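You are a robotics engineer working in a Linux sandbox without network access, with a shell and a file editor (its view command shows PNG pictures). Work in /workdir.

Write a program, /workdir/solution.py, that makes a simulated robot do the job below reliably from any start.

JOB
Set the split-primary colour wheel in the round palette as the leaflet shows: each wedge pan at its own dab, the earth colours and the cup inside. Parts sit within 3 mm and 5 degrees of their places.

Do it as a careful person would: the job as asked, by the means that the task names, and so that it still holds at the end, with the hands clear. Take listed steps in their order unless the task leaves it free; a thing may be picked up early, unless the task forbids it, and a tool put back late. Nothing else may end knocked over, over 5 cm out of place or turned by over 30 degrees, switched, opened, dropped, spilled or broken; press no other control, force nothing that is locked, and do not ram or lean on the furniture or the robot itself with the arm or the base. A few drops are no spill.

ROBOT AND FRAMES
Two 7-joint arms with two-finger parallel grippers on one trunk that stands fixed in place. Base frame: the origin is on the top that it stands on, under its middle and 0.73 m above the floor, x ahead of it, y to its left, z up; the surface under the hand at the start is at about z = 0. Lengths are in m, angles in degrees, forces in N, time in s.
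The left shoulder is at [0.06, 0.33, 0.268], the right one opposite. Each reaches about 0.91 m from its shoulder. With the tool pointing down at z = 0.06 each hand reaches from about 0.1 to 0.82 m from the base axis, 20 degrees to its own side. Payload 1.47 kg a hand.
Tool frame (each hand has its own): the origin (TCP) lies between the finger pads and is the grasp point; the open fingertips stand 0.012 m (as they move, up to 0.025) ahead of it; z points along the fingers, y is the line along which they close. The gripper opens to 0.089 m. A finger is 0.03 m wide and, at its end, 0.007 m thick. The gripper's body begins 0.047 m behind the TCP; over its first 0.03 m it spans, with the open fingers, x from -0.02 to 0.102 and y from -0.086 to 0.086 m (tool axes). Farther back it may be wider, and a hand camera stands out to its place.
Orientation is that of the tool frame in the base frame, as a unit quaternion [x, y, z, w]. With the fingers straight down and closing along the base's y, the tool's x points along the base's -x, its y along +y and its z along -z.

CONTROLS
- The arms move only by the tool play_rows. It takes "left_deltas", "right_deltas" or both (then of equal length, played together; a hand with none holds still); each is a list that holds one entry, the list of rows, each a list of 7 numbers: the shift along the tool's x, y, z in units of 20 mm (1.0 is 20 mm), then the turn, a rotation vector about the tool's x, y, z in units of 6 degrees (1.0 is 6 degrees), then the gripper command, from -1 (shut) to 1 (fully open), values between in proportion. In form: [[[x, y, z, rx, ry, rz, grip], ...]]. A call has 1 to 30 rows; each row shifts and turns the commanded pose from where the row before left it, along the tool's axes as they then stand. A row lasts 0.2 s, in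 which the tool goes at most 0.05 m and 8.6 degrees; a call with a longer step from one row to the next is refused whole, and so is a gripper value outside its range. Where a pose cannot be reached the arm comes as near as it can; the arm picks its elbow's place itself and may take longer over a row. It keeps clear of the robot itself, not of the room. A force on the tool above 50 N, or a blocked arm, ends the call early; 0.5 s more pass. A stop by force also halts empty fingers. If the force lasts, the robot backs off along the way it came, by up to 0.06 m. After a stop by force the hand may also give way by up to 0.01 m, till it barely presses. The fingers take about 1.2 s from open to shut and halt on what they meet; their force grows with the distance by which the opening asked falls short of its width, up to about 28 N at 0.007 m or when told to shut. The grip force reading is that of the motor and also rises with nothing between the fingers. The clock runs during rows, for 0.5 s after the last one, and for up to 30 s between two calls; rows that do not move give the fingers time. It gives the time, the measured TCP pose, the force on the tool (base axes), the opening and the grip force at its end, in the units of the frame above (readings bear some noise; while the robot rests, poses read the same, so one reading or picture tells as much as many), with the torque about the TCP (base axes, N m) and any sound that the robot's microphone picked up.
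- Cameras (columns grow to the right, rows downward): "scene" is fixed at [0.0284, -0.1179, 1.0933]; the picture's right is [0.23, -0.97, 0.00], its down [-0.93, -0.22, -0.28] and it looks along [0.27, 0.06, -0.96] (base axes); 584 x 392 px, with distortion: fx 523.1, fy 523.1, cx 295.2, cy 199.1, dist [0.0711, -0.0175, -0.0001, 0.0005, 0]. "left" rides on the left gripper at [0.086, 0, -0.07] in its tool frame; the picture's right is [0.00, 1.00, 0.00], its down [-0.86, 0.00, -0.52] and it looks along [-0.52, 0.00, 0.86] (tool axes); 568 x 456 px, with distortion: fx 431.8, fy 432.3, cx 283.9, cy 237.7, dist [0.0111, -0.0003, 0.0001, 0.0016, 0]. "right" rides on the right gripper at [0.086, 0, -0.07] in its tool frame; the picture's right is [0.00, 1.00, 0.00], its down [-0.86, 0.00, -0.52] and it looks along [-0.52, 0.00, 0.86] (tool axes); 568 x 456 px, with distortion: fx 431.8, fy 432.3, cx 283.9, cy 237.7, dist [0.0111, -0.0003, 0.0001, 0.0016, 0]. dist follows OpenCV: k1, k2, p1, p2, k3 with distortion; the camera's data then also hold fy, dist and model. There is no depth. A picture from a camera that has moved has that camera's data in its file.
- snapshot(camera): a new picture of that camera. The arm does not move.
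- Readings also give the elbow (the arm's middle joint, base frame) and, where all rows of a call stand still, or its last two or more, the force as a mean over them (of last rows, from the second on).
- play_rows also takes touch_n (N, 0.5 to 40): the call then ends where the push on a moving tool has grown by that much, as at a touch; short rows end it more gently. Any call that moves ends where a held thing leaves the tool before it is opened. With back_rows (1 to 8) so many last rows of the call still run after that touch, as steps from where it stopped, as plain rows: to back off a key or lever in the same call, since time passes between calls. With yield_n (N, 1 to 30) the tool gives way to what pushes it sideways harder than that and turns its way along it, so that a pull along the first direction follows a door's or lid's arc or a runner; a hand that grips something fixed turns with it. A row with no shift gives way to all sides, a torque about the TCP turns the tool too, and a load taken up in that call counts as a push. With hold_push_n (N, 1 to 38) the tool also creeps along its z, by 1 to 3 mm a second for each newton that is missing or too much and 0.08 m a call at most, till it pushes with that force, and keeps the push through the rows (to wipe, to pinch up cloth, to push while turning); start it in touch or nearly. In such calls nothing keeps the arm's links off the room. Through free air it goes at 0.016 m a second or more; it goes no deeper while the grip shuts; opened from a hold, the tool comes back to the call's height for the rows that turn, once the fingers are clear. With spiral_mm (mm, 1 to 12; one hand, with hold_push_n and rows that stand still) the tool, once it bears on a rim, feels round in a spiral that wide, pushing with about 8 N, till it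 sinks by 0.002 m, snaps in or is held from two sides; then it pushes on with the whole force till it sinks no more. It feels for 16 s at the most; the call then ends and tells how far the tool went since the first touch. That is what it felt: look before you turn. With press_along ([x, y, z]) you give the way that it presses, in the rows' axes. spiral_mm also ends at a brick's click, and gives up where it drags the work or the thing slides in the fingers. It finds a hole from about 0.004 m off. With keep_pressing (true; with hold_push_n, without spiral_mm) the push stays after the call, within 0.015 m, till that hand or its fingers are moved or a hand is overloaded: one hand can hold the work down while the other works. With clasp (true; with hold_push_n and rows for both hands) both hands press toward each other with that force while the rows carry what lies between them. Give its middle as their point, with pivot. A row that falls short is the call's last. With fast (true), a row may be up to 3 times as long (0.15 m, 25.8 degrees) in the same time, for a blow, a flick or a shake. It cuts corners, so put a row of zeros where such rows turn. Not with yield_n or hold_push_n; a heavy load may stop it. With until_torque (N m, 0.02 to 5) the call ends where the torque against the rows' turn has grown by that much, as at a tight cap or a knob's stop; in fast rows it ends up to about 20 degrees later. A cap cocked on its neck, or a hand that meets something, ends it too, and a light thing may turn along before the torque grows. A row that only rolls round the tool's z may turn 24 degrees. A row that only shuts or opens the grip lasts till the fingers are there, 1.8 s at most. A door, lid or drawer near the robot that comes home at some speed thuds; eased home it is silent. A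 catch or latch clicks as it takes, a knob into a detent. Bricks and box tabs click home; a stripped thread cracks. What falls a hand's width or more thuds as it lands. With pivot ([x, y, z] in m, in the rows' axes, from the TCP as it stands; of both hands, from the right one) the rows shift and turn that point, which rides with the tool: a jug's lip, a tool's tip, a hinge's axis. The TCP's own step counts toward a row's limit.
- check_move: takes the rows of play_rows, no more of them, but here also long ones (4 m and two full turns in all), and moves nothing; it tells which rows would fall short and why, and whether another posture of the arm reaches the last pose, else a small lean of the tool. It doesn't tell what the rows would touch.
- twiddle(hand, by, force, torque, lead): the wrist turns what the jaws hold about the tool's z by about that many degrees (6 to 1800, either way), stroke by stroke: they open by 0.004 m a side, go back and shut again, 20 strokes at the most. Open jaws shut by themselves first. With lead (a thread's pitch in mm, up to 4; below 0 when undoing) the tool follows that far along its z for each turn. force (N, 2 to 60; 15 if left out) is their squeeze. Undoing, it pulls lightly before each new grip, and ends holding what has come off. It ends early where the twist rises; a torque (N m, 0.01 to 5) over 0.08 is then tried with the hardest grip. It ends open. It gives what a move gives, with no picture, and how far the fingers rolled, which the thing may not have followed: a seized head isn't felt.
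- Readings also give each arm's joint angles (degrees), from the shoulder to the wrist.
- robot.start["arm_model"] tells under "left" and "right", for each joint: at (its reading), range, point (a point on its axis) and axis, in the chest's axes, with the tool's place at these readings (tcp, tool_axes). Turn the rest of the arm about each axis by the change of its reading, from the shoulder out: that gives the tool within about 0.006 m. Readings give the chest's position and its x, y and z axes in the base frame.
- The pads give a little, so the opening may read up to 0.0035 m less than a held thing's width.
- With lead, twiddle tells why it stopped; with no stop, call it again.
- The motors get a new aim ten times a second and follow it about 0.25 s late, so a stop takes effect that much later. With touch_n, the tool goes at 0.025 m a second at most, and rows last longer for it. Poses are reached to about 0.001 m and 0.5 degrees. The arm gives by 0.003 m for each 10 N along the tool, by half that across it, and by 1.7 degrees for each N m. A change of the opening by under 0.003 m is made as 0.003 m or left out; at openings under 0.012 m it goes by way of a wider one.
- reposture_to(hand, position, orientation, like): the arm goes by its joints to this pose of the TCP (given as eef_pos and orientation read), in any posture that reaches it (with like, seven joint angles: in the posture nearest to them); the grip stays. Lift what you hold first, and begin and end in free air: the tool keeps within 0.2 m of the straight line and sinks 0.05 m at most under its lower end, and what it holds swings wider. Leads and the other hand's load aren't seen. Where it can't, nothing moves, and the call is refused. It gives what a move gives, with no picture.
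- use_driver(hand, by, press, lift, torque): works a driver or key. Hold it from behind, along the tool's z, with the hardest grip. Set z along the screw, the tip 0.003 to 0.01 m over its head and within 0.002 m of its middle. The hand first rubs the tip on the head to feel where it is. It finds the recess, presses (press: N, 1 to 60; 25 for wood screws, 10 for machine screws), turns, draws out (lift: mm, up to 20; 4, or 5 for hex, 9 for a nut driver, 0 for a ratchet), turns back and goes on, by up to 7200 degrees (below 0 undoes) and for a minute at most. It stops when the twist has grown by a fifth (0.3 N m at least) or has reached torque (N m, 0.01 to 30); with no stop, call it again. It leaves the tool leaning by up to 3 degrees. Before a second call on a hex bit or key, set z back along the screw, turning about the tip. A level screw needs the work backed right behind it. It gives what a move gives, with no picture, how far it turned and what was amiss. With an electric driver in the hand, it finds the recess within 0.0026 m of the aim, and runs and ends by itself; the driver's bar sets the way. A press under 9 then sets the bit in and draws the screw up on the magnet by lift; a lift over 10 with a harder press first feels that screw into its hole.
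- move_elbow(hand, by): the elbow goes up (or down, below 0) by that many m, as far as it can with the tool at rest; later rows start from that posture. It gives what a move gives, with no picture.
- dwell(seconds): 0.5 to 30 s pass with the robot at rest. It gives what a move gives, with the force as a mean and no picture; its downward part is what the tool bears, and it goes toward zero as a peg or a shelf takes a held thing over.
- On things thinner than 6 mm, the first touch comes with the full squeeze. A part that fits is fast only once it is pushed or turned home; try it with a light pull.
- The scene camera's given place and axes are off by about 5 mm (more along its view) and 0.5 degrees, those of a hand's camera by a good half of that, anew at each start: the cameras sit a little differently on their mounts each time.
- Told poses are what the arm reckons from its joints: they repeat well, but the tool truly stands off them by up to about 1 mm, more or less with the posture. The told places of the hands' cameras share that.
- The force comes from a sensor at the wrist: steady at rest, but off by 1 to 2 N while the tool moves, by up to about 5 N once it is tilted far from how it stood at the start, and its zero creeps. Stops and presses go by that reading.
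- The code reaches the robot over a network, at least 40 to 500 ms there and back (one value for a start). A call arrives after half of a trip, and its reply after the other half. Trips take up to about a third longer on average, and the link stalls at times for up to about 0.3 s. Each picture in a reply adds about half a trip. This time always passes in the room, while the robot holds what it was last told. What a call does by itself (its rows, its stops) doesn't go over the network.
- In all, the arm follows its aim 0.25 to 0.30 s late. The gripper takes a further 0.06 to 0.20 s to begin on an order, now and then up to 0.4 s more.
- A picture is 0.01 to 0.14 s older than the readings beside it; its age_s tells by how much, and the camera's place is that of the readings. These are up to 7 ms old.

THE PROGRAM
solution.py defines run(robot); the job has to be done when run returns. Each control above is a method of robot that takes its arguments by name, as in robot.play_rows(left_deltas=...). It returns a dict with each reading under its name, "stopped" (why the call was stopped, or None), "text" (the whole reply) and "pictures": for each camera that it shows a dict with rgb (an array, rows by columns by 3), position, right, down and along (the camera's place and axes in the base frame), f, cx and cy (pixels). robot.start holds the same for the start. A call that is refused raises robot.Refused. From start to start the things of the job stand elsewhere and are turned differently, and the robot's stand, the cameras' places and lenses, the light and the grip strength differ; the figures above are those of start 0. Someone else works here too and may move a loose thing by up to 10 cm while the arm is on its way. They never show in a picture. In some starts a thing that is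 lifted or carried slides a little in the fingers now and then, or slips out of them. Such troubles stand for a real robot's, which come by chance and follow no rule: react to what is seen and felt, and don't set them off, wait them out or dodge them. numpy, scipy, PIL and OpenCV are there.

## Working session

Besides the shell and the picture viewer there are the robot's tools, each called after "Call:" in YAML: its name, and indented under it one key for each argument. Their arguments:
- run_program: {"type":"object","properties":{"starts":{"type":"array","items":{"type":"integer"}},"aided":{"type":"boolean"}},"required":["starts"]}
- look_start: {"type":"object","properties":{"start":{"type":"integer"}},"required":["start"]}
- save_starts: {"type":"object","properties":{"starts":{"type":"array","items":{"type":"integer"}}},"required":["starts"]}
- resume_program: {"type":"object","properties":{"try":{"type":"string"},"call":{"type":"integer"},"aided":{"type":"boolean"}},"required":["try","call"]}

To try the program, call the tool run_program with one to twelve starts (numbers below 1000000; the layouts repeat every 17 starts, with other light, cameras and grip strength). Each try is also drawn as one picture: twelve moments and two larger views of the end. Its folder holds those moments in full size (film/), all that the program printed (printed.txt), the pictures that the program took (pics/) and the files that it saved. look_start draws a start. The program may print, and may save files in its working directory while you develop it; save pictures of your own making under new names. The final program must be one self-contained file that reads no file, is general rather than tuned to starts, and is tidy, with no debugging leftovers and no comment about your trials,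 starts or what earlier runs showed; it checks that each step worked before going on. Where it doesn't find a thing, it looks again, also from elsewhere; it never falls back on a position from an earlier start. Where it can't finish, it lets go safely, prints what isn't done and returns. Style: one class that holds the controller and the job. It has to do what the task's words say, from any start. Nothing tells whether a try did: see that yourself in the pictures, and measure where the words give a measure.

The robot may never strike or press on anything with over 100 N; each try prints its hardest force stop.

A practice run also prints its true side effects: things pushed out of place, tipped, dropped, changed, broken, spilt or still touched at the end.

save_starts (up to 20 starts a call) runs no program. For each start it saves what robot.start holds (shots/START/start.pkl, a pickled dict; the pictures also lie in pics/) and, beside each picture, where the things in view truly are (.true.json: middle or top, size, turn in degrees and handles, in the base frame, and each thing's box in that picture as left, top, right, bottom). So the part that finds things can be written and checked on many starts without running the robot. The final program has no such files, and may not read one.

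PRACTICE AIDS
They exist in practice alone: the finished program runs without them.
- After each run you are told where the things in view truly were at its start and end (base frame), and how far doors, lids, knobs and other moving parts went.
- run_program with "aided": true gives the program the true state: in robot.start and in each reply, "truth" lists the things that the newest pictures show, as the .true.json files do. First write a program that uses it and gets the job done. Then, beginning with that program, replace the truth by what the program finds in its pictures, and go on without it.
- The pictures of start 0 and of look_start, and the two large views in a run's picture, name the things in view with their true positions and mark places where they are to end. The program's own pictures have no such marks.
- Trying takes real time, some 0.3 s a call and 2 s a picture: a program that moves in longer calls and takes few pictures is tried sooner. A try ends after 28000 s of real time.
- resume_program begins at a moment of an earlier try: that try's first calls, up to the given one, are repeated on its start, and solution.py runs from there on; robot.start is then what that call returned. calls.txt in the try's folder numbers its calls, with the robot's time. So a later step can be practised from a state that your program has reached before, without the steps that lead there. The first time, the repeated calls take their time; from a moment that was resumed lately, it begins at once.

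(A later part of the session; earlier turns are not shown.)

View /workdir/v/a.png

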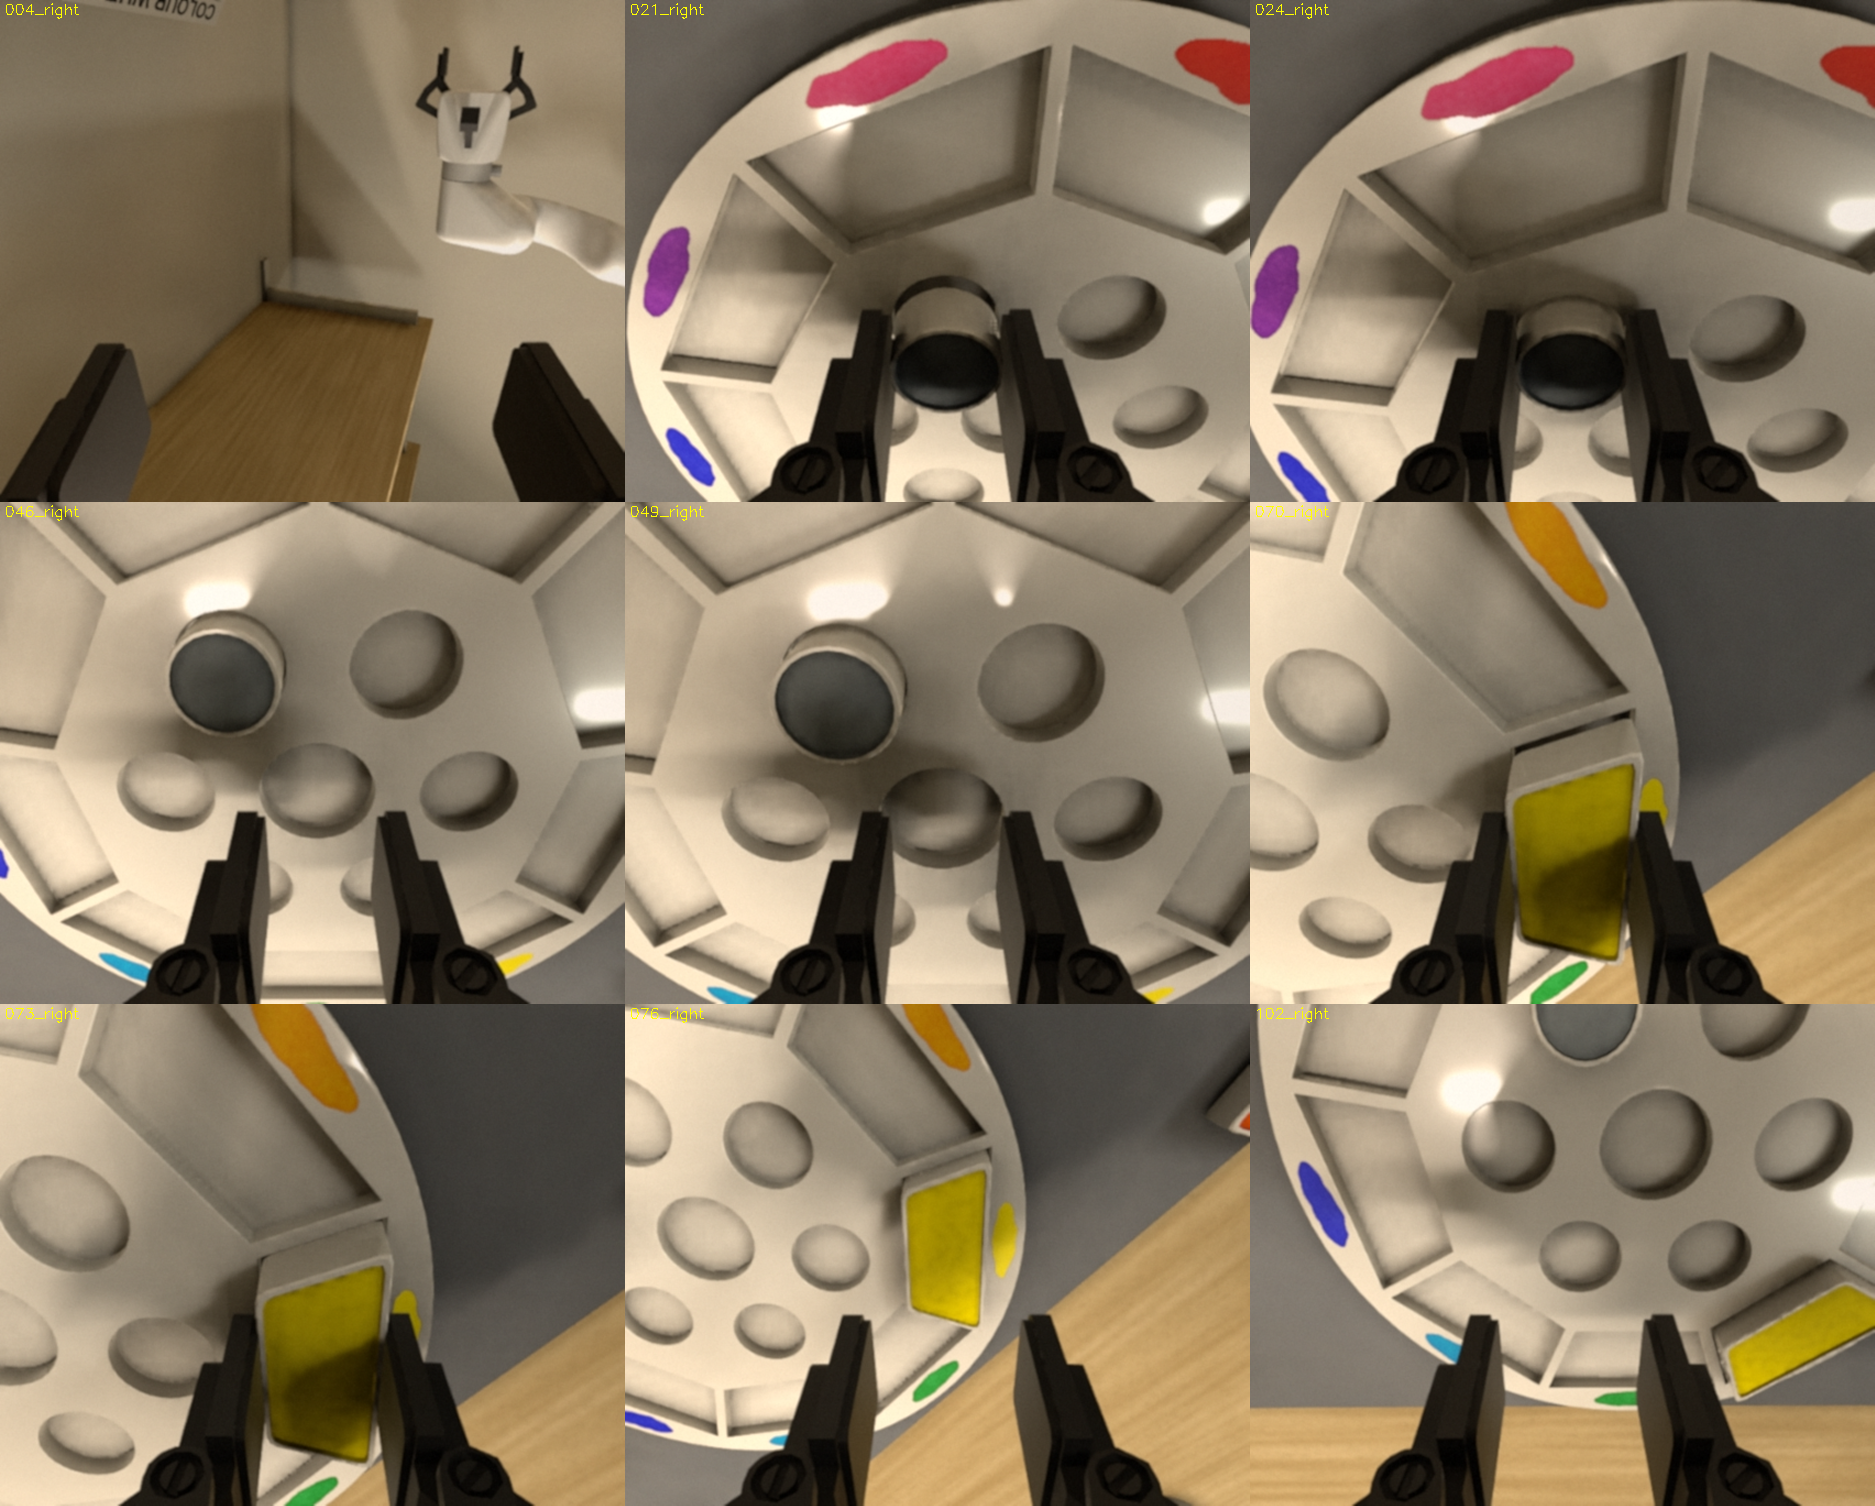

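```bash
cd /workdir; cat > t4.py <<'E'
import sys; sys.path.insert(0,'dev')
from meas import *
log=pickle.load(open('runs/006_start0/log.pkl','rb')); g={t:r['pictures'][c] for t,c,r in log}
p=g['shelf']
def ray(u,v): return p['along']+(u/1.1-p['cx'])/p['f']*p['right']+(v/1.1-p['cy'])/p['f']*p['down']
for u,v in((292,255),(285,10)):
    d=ray(u,v); print('corner',p['position']+d*(.64-p['position'][1])/d[1])
d=ray(262,302); a=p['position']+d*(.73-p['position'][0])/d[0]; print(a)
for u,v in((432,319),(392,500),(150,405),(415,312),(264,260)):
    d=ray(u,v); print(p['position']+d*(a[2]-p['position'][2])/d[2])
for t,c,r in log: print(t,[(k['centre']) for k in r['truth'] if 'cup' in k['name']])
ims=[]
for t in('grey low','grey shut','grey over','grey near','lemon shut','lemon near'):
    im=g[t]['rgb'][186:456,184:384,::-1]; ims.append(cv2.resize((255*(im/255.)**.55).astype('u1'),None,fx=3,fy=3,interpolation=cv2.INTER_CUBIC))
cv2.imwrite('v/a.png',np.vstack([np.hstack(ims[:3]),np.hstack(ims[3:])]))
E
python3 t4.py
```

```text
corner [0.742 0.64  0.76 ]
corner [0.751 0.64  0.194]
[0.73  0.431 0.797]
[0.364 0.481 0.797]
[0.355 0.002 0.797]
[0.737 0.049 0.797]
[0.402 0.5   0.797]
[0.837 0.669 0.797]
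shelf [[0.435, -0.363, 0.032]]
grey hover [[0.435, -0.363, 0.032]]
grey low [[0.435, -0.363, 0.032]]
grey shut [[0.435, -0.363, 0.032]]
grey over [[0.435, -0.363, 0.032]]
grey near [[0.435, -0.363, 0.032]]
grey in [[0.435, -0.363, 0.032]]
grey done [[0.435, -0.363, 0.032]]
cup hover [[0.368, -0.419, 0.032]]
cup low [[0.368, -0.419, 0.032]]
cup shut [[0.368, -0.419, 0.032]]
cup over [[0.368, -0.419, 0.032]]
cup near [[0.368, -0.419, 0.032]]
cup in [[0.368, -0.419, 0.032]]
cup done [[0.368, -0.419, 0.032]]
lemon hover [[0.368, -0.419, 0.032]]
lemon low [[0.368, -0.419, 0.032]]
lemon shut [[0.368, -0.419, 0.032]]
lemon over [[0.368, -0.419, 0.032]]
lemon near [[0.368, -0.419, 0.032]]
lemon in [[0.368, -0.419, 0.032]]
lemon done [[0.368, -0.419, 0.032]]
sap hover [[0.368, -0.419, 0.032]]
sap low [[0.388, -0.396, 0.03]]
sap shut [[0.395, -0.388, 0.03]]
sap over [[0.395, -0.388, 0.03]]
sap near [[0.395, -0.388, 0.03]]
sap in [[0.395, -0.388, 0.03]]
sap done [[0.395, -0.388, 0.03]]
```

View /workdir/v/a.png

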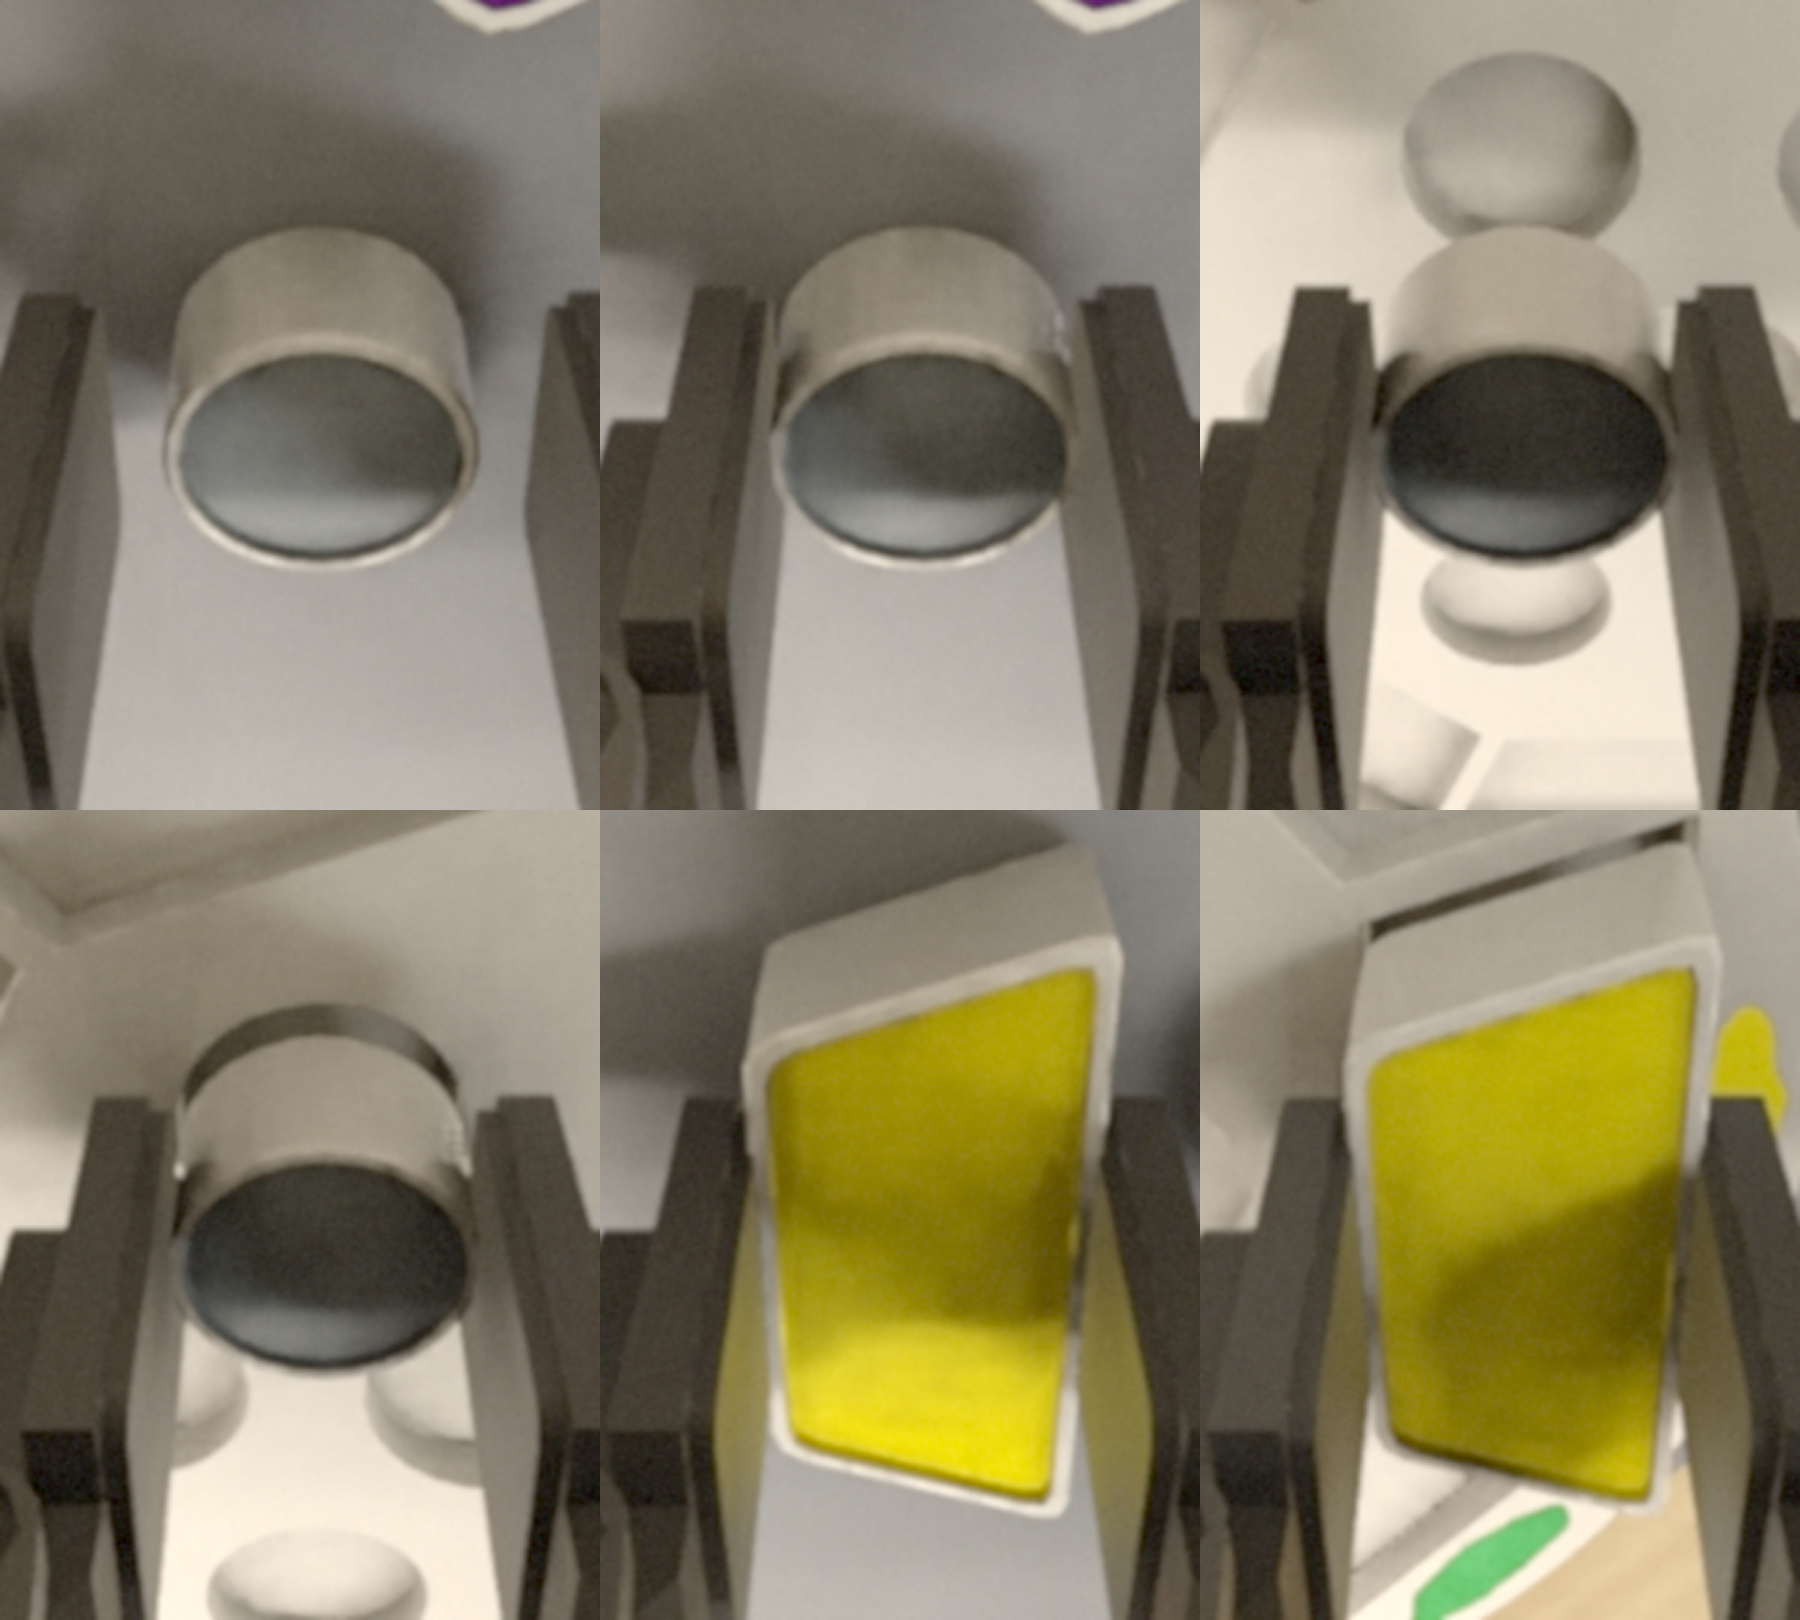

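```bash
cd /workdir && ls -la . dev runs && cat dev/kin.py && cat dev/base.py && cat dev/meas.py && cat tab.py mos.py
```

```text
.:
total 64
drwxr-xr-x  8 agent agent 4096 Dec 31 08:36 .
drwxr-xr-x 22 root  root  4096 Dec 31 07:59 ..
drwxr-xr-x  2 agent agent 4096 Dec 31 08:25 dev
-rw-r--r--  1 agent agent  699 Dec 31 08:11 mos.py
drwxr-xr-x  2 agent agent 4096 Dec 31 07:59 pics
drwxr-xr-x  7 agent agent 4096 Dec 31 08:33 runs
drwxr-xr-x 19 agent agent 4096 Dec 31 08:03 shots
-rw-r--r--  1 agent agent 7494 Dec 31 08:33 solution.py
drwxr-xr-x  3 agent agent 4096 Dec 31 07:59 start0
-rw-r--r--  1 agent agent  652 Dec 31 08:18 t1.py
-rw-r--r--  1 agent agent 1626 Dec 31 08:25 t2.py
-rw-r--r--  1 agent agent 1547 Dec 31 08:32 t3.py
-rw-r--r--  1 agent agent  969 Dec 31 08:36 t4.py
-rw-r--r--  1 agent agent  785 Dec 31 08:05 tab.py
drwxr-xr-x  2 agent agent 4096 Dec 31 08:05 v

dev:
total 32
drwxr-xr-x 2 agent agent 4096 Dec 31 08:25 .
drwxr-xr-x 8 agent agent 4096 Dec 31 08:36 ..
-rw-r--r-- 1 agent agent 3245 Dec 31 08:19 base.py
-rw-r--r-- 1 agent agent  927 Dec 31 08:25 cal0.pkl
-rw-r--r-- 1 agent agent 2242 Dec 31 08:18 kin.py
-rw-r--r-- 1 agent agent 4262 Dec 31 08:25 meas.py
-rw-r--r-- 1 agent agent 1416 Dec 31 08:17 rect.py

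runs:
total 28
drwxr-xr-x 7 agent agent 4096 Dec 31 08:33 .
drwxr-xr-x 8 agent agent 4096 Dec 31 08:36 ..
drwxr-xr-x 3 agent agent 4096 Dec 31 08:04 002_start1
drwxr-xr-x 4 agent agent 4096 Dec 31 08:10 003_start0
drwxr-xr-x 4 agent agent 4096 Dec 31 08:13 004_start0
drwxr-xr-x 4 agent agent 4096 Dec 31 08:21 005_start0
drwxr-xr-x 4 agent agent 4096 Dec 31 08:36 006_start0
import numpy as np
from scipy.spatial.transform import Rotation as Rot
def skew(v):
    return np.array([[0,-v[2],v[1]],[v[2],0,-v[0]],[-v[1],v[0],0.]])
class Arm:
    def __init__(s,start,h):
        m=start['arm_model'][h]; C=np.array(start['chest axes']).T; o=np.array(start['chest position'])
        s.q0=np.radians(m['at']); s.lim=np.radians(m['range'])
        s.pt=np.array(m['point'])@C.T+o; a=np.array(m['axis'])@C.T; s.ax=a/np.linalg.norm(a,axis=1)[:,None]
        s.tcp=C@m['tcp']+o; s.R=Rot.from_matrix(C@np.array(m['tool_axes']).T).as_matrix()
        s.K=[skew(a) for a in s.ax]
    def fk(s,q):
        q=np.atleast_2d(q); n=len(q); R=np.tile(np.eye(3),(n,1,1)); t=np.zeros((n,3)); P=[];A=[]
        for j in range(7):
            P.append(R@s.pt[j]+t); A.append(R@s.ax[j])
            d=(q[:,j]-s.q0[j])[:,None,None]; K=s.K[j]
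            R=R@(np.eye(3)+np.sin(d)*K+(1-np.cos(d))*(K@K)); t=P[-1]-R@s.pt[j]
        return R@s.tcp+t,R@s.R,np.stack(P,1),np.stack(A,1)
    def step(s,q,p,Rt,W=None):
        x,R,P,A=s.fk(q)
        J=np.concatenate([np.cross(A,x[:,None]-P),A],2).transpose(0,2,1)
        e=np.concatenate([p-x,Rot.from_matrix(Rt@R.transpose(0,2,1)).as_rotvec()],1)
        if W is not None: J=J*W
        d=(J.transpose(0,2,1)@np.linalg.solve(J@J.transpose(0,2,1)+1e-5*np.eye(6),e[...,None]))[...,0]
        return d if W is None else d*W
    def follow(s,q,p,Rt,n=40,W=None):
        q=np.atleast_2d(q).copy(); x,R,_,_=s.fk(q); rv=Rot.from_matrix(R[0].T@Rt).as_rotvec()
        for i in range(1,n+1):
            for k in range(2): q+=s.step(q,x+(p-x)*i/n,R[0]@Rot.from_rotvec(rv*i/n).as_matrix(),W)
        return q[0]
    def ik(s,p,Rt,j3=0.):
        best=None; W=np.array([1,1,0,1,1,1,1.])
        az=np.arctan2(p[1]-s.pt[0][1],p[0]-s.pt[0][0])*s.ax[0][2]
        q=np.array([[az,0,j3,2.0,j5,1.2,j7] for j7 in(-2.5,-1,0,1,2.5) for j5 in (0,-1.2,1.2)])
        for i in range(80):
            d=s.step(q,p,Rt,W); d/=np.maximum(1,np.abs(d).max(1)/0.3)[:,None]; q=np.clip(q+d,s.lim[:,0]+.05,s.lim[:,1]-.05)
        x,R,_,_=s.fk(q); e=np.linalg.norm(x-p,axis=1)+0.1*Rot.from_matrix(Rt@R.transpose(0,2,1)).magnitude()
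        c=e*1000+np.abs(q[:,4])*.1; i=np.argmin(c)
        return q[i] if e[i]<1e-3 else None
import numpy as np, pickle, time, os
from scipy.spatial.transform import Rotation as Rot
def down(yaw=0., pitch=0.):
    """tool frame; yaw 0: camera toward the robot; pitch>0: fingers point away from the camera side"""
    return Rot.from_euler('z',yaw,degrees=True).as_matrix()@np.diag([-1.,1,-1])@Rot.from_euler('y',pitch,degrees=True).as_matrix()
class B:
    def __init__(s,robot):
        s.r=robot; s.last=robot.start; s.g={'left':1.,'right':1.}; s.n=0; s.log=[]
    def pose(s,h):
        return np.array(s.last[h+'_eef_pos']),Rot.from_quat(s.last[h+'_orientation']).as_matrix()
    def rows(s,h,p,R,step=0.04,turn=8.,start=None):
        p0,R0=start or s.pose(h); p=np.array(p,float)
        rv=Rot.from_matrix(R0.T@R).as_rotvec()
        n=int(max(1,np.ceil(np.linalg.norm(p-p0)/step),np.ceil(np.degrees(np.linalg.norm(rv))/turn)))
        out=[]
        for i in range(n):
            Ri=R0@Rot.from_rotvec(rv*i/n).as_matrix()
            out.append([*(Ri.T@(p-p0)/n/0.02).tolist(),*(np.degrees(rv)/n/6).tolist(),s.g[h]])
        return out
    def play(s,h,rows,**k):
        for i in range(0,len(rows),30):
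            s.last=s.r.play_rows(**{h+'_deltas':[rows[i:i+30]]},**k)
            if s.last['stopped']: print('STOP',s.last['stopped']); break
        return s.last
    def go(s,h,p,R,step=0.04,**k):
        s.play(h,s.rows(h,p,R,step),**k)
        q,Q=s.pose(h)
        print(h,'go',np.round(p,4),'err',np.round((q-p)*1000,1),round(np.degrees(Rot.from_matrix(Q.T@R).magnitude()),2),s.last[h+'_joint angles'],s.last[h+'_force'],'t',s.last['t'])
    def grip(s,h,w,n=1):
        s.g[h]=float(np.clip(w/0.089*2-1,-1,1)); s.play(h,[[0]*6+[s.g[h]]]*n)
        print(h,'grip',w,s.last[h+'_gripper_width'],s.last[h+'_gripper_force'],s.last[h+'_force'],'t',s.last['t'])
    def snap(s,c,tag=''):
        r=s.r.snapshot(camera=c); s.log.append((tag,c,r)); return r
    def save(s): pickle.dump(s.log,open('log.pkl','wb'))
    def rep(s,h,p,R,j3=0.):
        if not hasattr(s,'arms'): s.arms={k:Arm(s.r.start,k) for k in('left','right')}
        q=s.arms[h].ik(np.array(p,float),R,np.radians(j3))
        if q is None: print('no ik',p); return False
        q0=np.array(s.last[h+'_joint angles']); t0=s.last['t']; w=time.time()
        try: s.last=s.r.reposture_to(hand=h,position=[float(v) for v in p],orientation=Rot.from_matrix(R).as_quat().tolist(),like=np.degrees(q).tolist())
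        except s.r.Refused as e: print('REFUSED',np.round(p,3),np.degrees(q).round(),e); return False
        x,Q=s.pose(h)
        print(h,'rep',np.round(p,3),'err',np.round((x-p)*1000,1),round(np.degrees(Rot.from_matrix(Q.T@R).magnitude()),2),np.degrees(q).round(),'dq',np.abs(np.degrees(q)-s.last[h+'_joint angles']).max().round(1),'travel',np.abs(np.degrees(q)-q0).max().round(),'dt',round(s.last['t']-t0,1),'real',round(time.time()-w,1),s.last['stopped'])
        return True
    def view(s,h,target,dist,yaw,pitch,tag='',up=0.15):
        R=down(yaw,pitch); ray=np.array([-0.52,0,0.86])+up*np.array([0.86,0,0.52]); ray/=np.linalg.norm(ray)
        p=np.array(target)-R@(np.array([0.086,0,-0.07])+dist*ray)
        if s.rep(h,p,R):
            s.last=s.r.dwell(seconds=0.5); r=s.snap(h,tag); r['read']={k:v for k,v in s.last.items() if k!='truth'}
import sys; sys.path.insert(0,'dev')
import pickle,cv2,numpy as np
from rect import proj
from scipy.spatial.transform import Rotation as Rot
from scipy.optimize import least_squares
from scipy.ndimage import map_coordinates,gaussian_filter
np.set_printoptions(precision=3,suppress=True,linewidth=170)
def fix(p,m):
    R=np.array([p['right'],p['down'],p['along']]).T; R=Rot.from_matrix(R).as_matrix(); R2=R@Rot.from_rotvec(np.radians(m[3:])).as_matrix()
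    return dict(p,position=p['position']+R@m[:3]*1e-3,right=R2[:,0],down=R2[:,1],along=R2[:,2])
def pj(p,P):
    R=np.array([p['right'],p['down'],p['along']]); c=(P-p['position'])@R.T
    x=c[...,0]/c[...,2];y=c[...,1]/c[...,2]; k1,k2,p1,p2,k3=p['dist']; r=x*x+y*y
    g=1+k1*r+k2*r*r+k3*r**3
    return np.stack([(x*g+2*p1*x*y+p2*(r+2*x*x))*p['f']+p['cx'],(y*g+p1*(r+2*y*y)+2*p2*x*y)*p['fy']+p['cy']],-1)
def ortho(p,c,half,res):
    X,Y=np.meshgrid(c[0]+np.arange(half,-half,-res),c[1]+np.arange(half,-half,-res),indexing='ij')
    uv=pj(p,np.stack([X,Y,X*0+c[2]],-1)).astype('f4')
    return cv2.remap(p['rgb'][:,:,::-1].copy(),uv[...,0],uv[...,1],cv2.INTER_CUBIC)
def circ(r,n,c=(0,0)):
    a=np.arange(n)*2*np.pi/n; N=np.stack([np.cos(a),np.sin(a)],1); return N*r+c,N
def rot2(a): return np.array([[np.cos(a),-np.sin(a)],[np.sin(a),np.cos(a)]])
def trap(r0,r1,g,n=12,ang=20.):
    t=np.tan(np.radians(ang)); o=g/np.cos(np.radians(ang))
    V=np.array([[r0,-(r0*t-o)],[r1,-(r1*t-o)],[r1,r1*t-o],[r0,r0*t-o]]); P=[];N=[]
    for i in range(4):
        a,b=V[i],V[(i+1)%4]; k=n if i%2 else n//2; s=np.linspace(.15,.85,k)[:,None]; d=(b-a)/np.linalg.norm(b-a)
        P.append(a+(b-a)*s); N.append(np.tile([d[1],-d[0]],(k,1)))
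    return np.vstack(P),np.vstack(N)
def pal(s):
    R,rw,rc,ring,r0,r1,g=s; P=[];N=[]
    p,n=circ(R,90);P.append(p);N.append(n)
    p,n=circ(rc,24);P.append(p);N.append(-n)
    for k in range(6):
        p,n=circ(rw,24,rot2(np.radians(30+60*k))@[ring,0]);P.append(p);N.append(-n)
    for k in range(9):
        p,n=trap(r0,r1,g); Q=rot2(np.radians(20+40*k)); P.append(p@Q.T);N.append(-n@Q.T)
    return np.vstack(P),np.vstack(N)
def edges(p,img,P,N,rad,thr=1.5):
    uv=pj(p,P); T=np.cross([0,0,1.],N); t=pj(p,P+T*1e-4)-uv; n=np.stack([t[:,1],-t[:,0]],1); n/=np.linalg.norm(n,axis=1)[:,None]
    n*=np.sign(((pj(p,P+N*1e-4)-uv)*n).sum(1))[:,None]
    s=np.arange(-rad,rad+.01,.1); Q=uv[:,None]+s[None,:,None]*n[:,None]
    f=lambda Q:map_coordinates(img,[Q[...,1],Q[...,0]],order=3,mode='nearest')
    g=f(Q-.5*n[:,None])-f(Q+.5*n[:,None]); i=g.argmax(1); m=g.max(1)
    ok=(i>0)&(i<len(s)-1)&(m>thr)&(uv[:,0]>6)&(uv[:,0]<562)&(uv[:,1]>6)&(uv[:,1]<450)&~((uv[:,1]>300)&(abs(uv[:,0]-284)>135))
    return uv+s[i][:,None]*n,n,ok
if __name__=='__main__':
    log=pickle.load(open('runs/005_start0/log.pkl','rb'))
    V=[(c,r['pictures'][c]) for t,c,r in log if t=='pal']
    imgs=[gaussian_filter(p['rgb'].astype(float).mean(2),.6) for c,p in V]
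    x=np.r_[126,15.7,18.7,49,77.5,110,2.0, 340,-45,27,0, np.zeros(12),np.zeros(6*len(V)),0,0]
    def model(x):
        P,N=pal(x[:7]); Q=rot2(np.radians(x[10])); return np.c_[P@Q.T+x[7:9],np.full(len(P),x[9])]*1e-3,np.c_[N@Q.T,np.zeros(len(P))]
    def cam(x,i):
        c,p=V[i]; p=fix(p,x[11:17]+x[23+6*i:29+6*i] if c=='left' else x[17:23]+x[23+6*i:29+6*i]); p['cx']+=x[-2];p['cy']+=x[-1]; return p
    for rad,wv in((14,30),(10,30),(6,10),(4,10),(2.5,1),(2,1),(2,1)):
        P,N=model(x); E=[edges(cam(x,i),imgs[i],P,N,rad) for i in range(len(V))]
        def res(x):
            P,_=model(x); return np.concatenate([((pj(cam(x,i),P)-e)*n).sum(1)[ok] for i,(e,n,ok) in enumerate(E)]+[np.repeat((x[23:-2].reshape(-1,6)*[1,1,1,8,8,8]).ravel()*wv*.15,10),x[-2:]*wv*.3])
        o=least_squares(res,x,loss='cauchy',f_scale=rad/6,max_nfev=12); x=o.x
        print(rad,np.median(abs(o.fun)),x[:11],x[-2:])
    print(x[11:-2].reshape(-1,6)); pickle.dump(x,open('dev/cal0.pkl','wb'))
    ims=[]
    for i in (1,4,5,7,10,11):
        im=ortho(cam(x,i),[x[7]*1e-3+.03,x[8]*1e-3+.05,x[9]*1e-3],.075,.00025)
        for q in P: cv2.circle(im,(int(round((x[8]*1e-3+.125-q[1])/.00025)),int(round((x[7]*1e-3+.105-q[0])/.00025))),1,(0,0,255),-1)
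        ims.append(im)
    cv2.imwrite('v/a.png',np.vstack([np.hstack(ims[:3]),np.hstack(ims[3:])]))
import json,pickle,sys
import numpy as np
for s in range(17):
    d=pickle.load(open(f'shots/{s}/start.pkl','rb'))
    th={}
    for c in ['scene','left','right']:
        for t in json.load(open(f'shots/{s}/pics/000_{c}.true.json'))['things']:
            th[t['name']]=t
    p=d['pictures']['scene']
    print('== start',s,'L',d['left_eef_pos'],'R',d['right_eef_pos'],'cam',p['position'],p['along'],p['f'],p['rgb'].shape,d['pictures']['left']['rgb'].shape,d['pictures']['left']['f'],d['chest position'])
    print(d['left_joint angles'],d['right_joint angles'])
    for n,t in th.items():
        print('  ',n.ljust(28),t.get('centre'),t['size'],t['yaw'],t['tilt'],t['foot_top_z'],{k:v for k,v in t.items() if k not in('name','centre','size','yaw','tilt','foot_top_z','box')} or '')
import sys,cv2,numpy as np
# usage: mos.py out cols scale [rot] files...
out,cols,sc=sys.argv[1],int(sys.argv[2]),float(sys.argv[3]); fs=sys.argv[4:]
rot=fs[0]=='rot'
if rot: fs=fs[1:]
ims=[]
for f in fs:
    im=cv2.imread(f)
    if rot: im=im[::-1,::-1]
    im=cv2.resize(im,None,fx=sc,fy=sc,interpolation=cv2.INTER_CUBIC if sc>1 else cv2.INTER_AREA)
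    cv2.putText(im,f.split('/')[-1][:-4],(4,14),0,0.5,(0,255,255),1); ims.append(im)
H=max(i.shape[0] for i in ims);W=max(i.shape[1] for i in ims)
ims=[np.pad(i,((0,H-i.shape[0]),(0,W-i.shape[1]),(0,0))) for i in ims]
while len(ims)%cols: ims.append(ims[0]*0)
cv2.imwrite(out,np.vstack([np.hstack(ims[i:i+cols]) for i in range(0,len(ims),cols)]))
```

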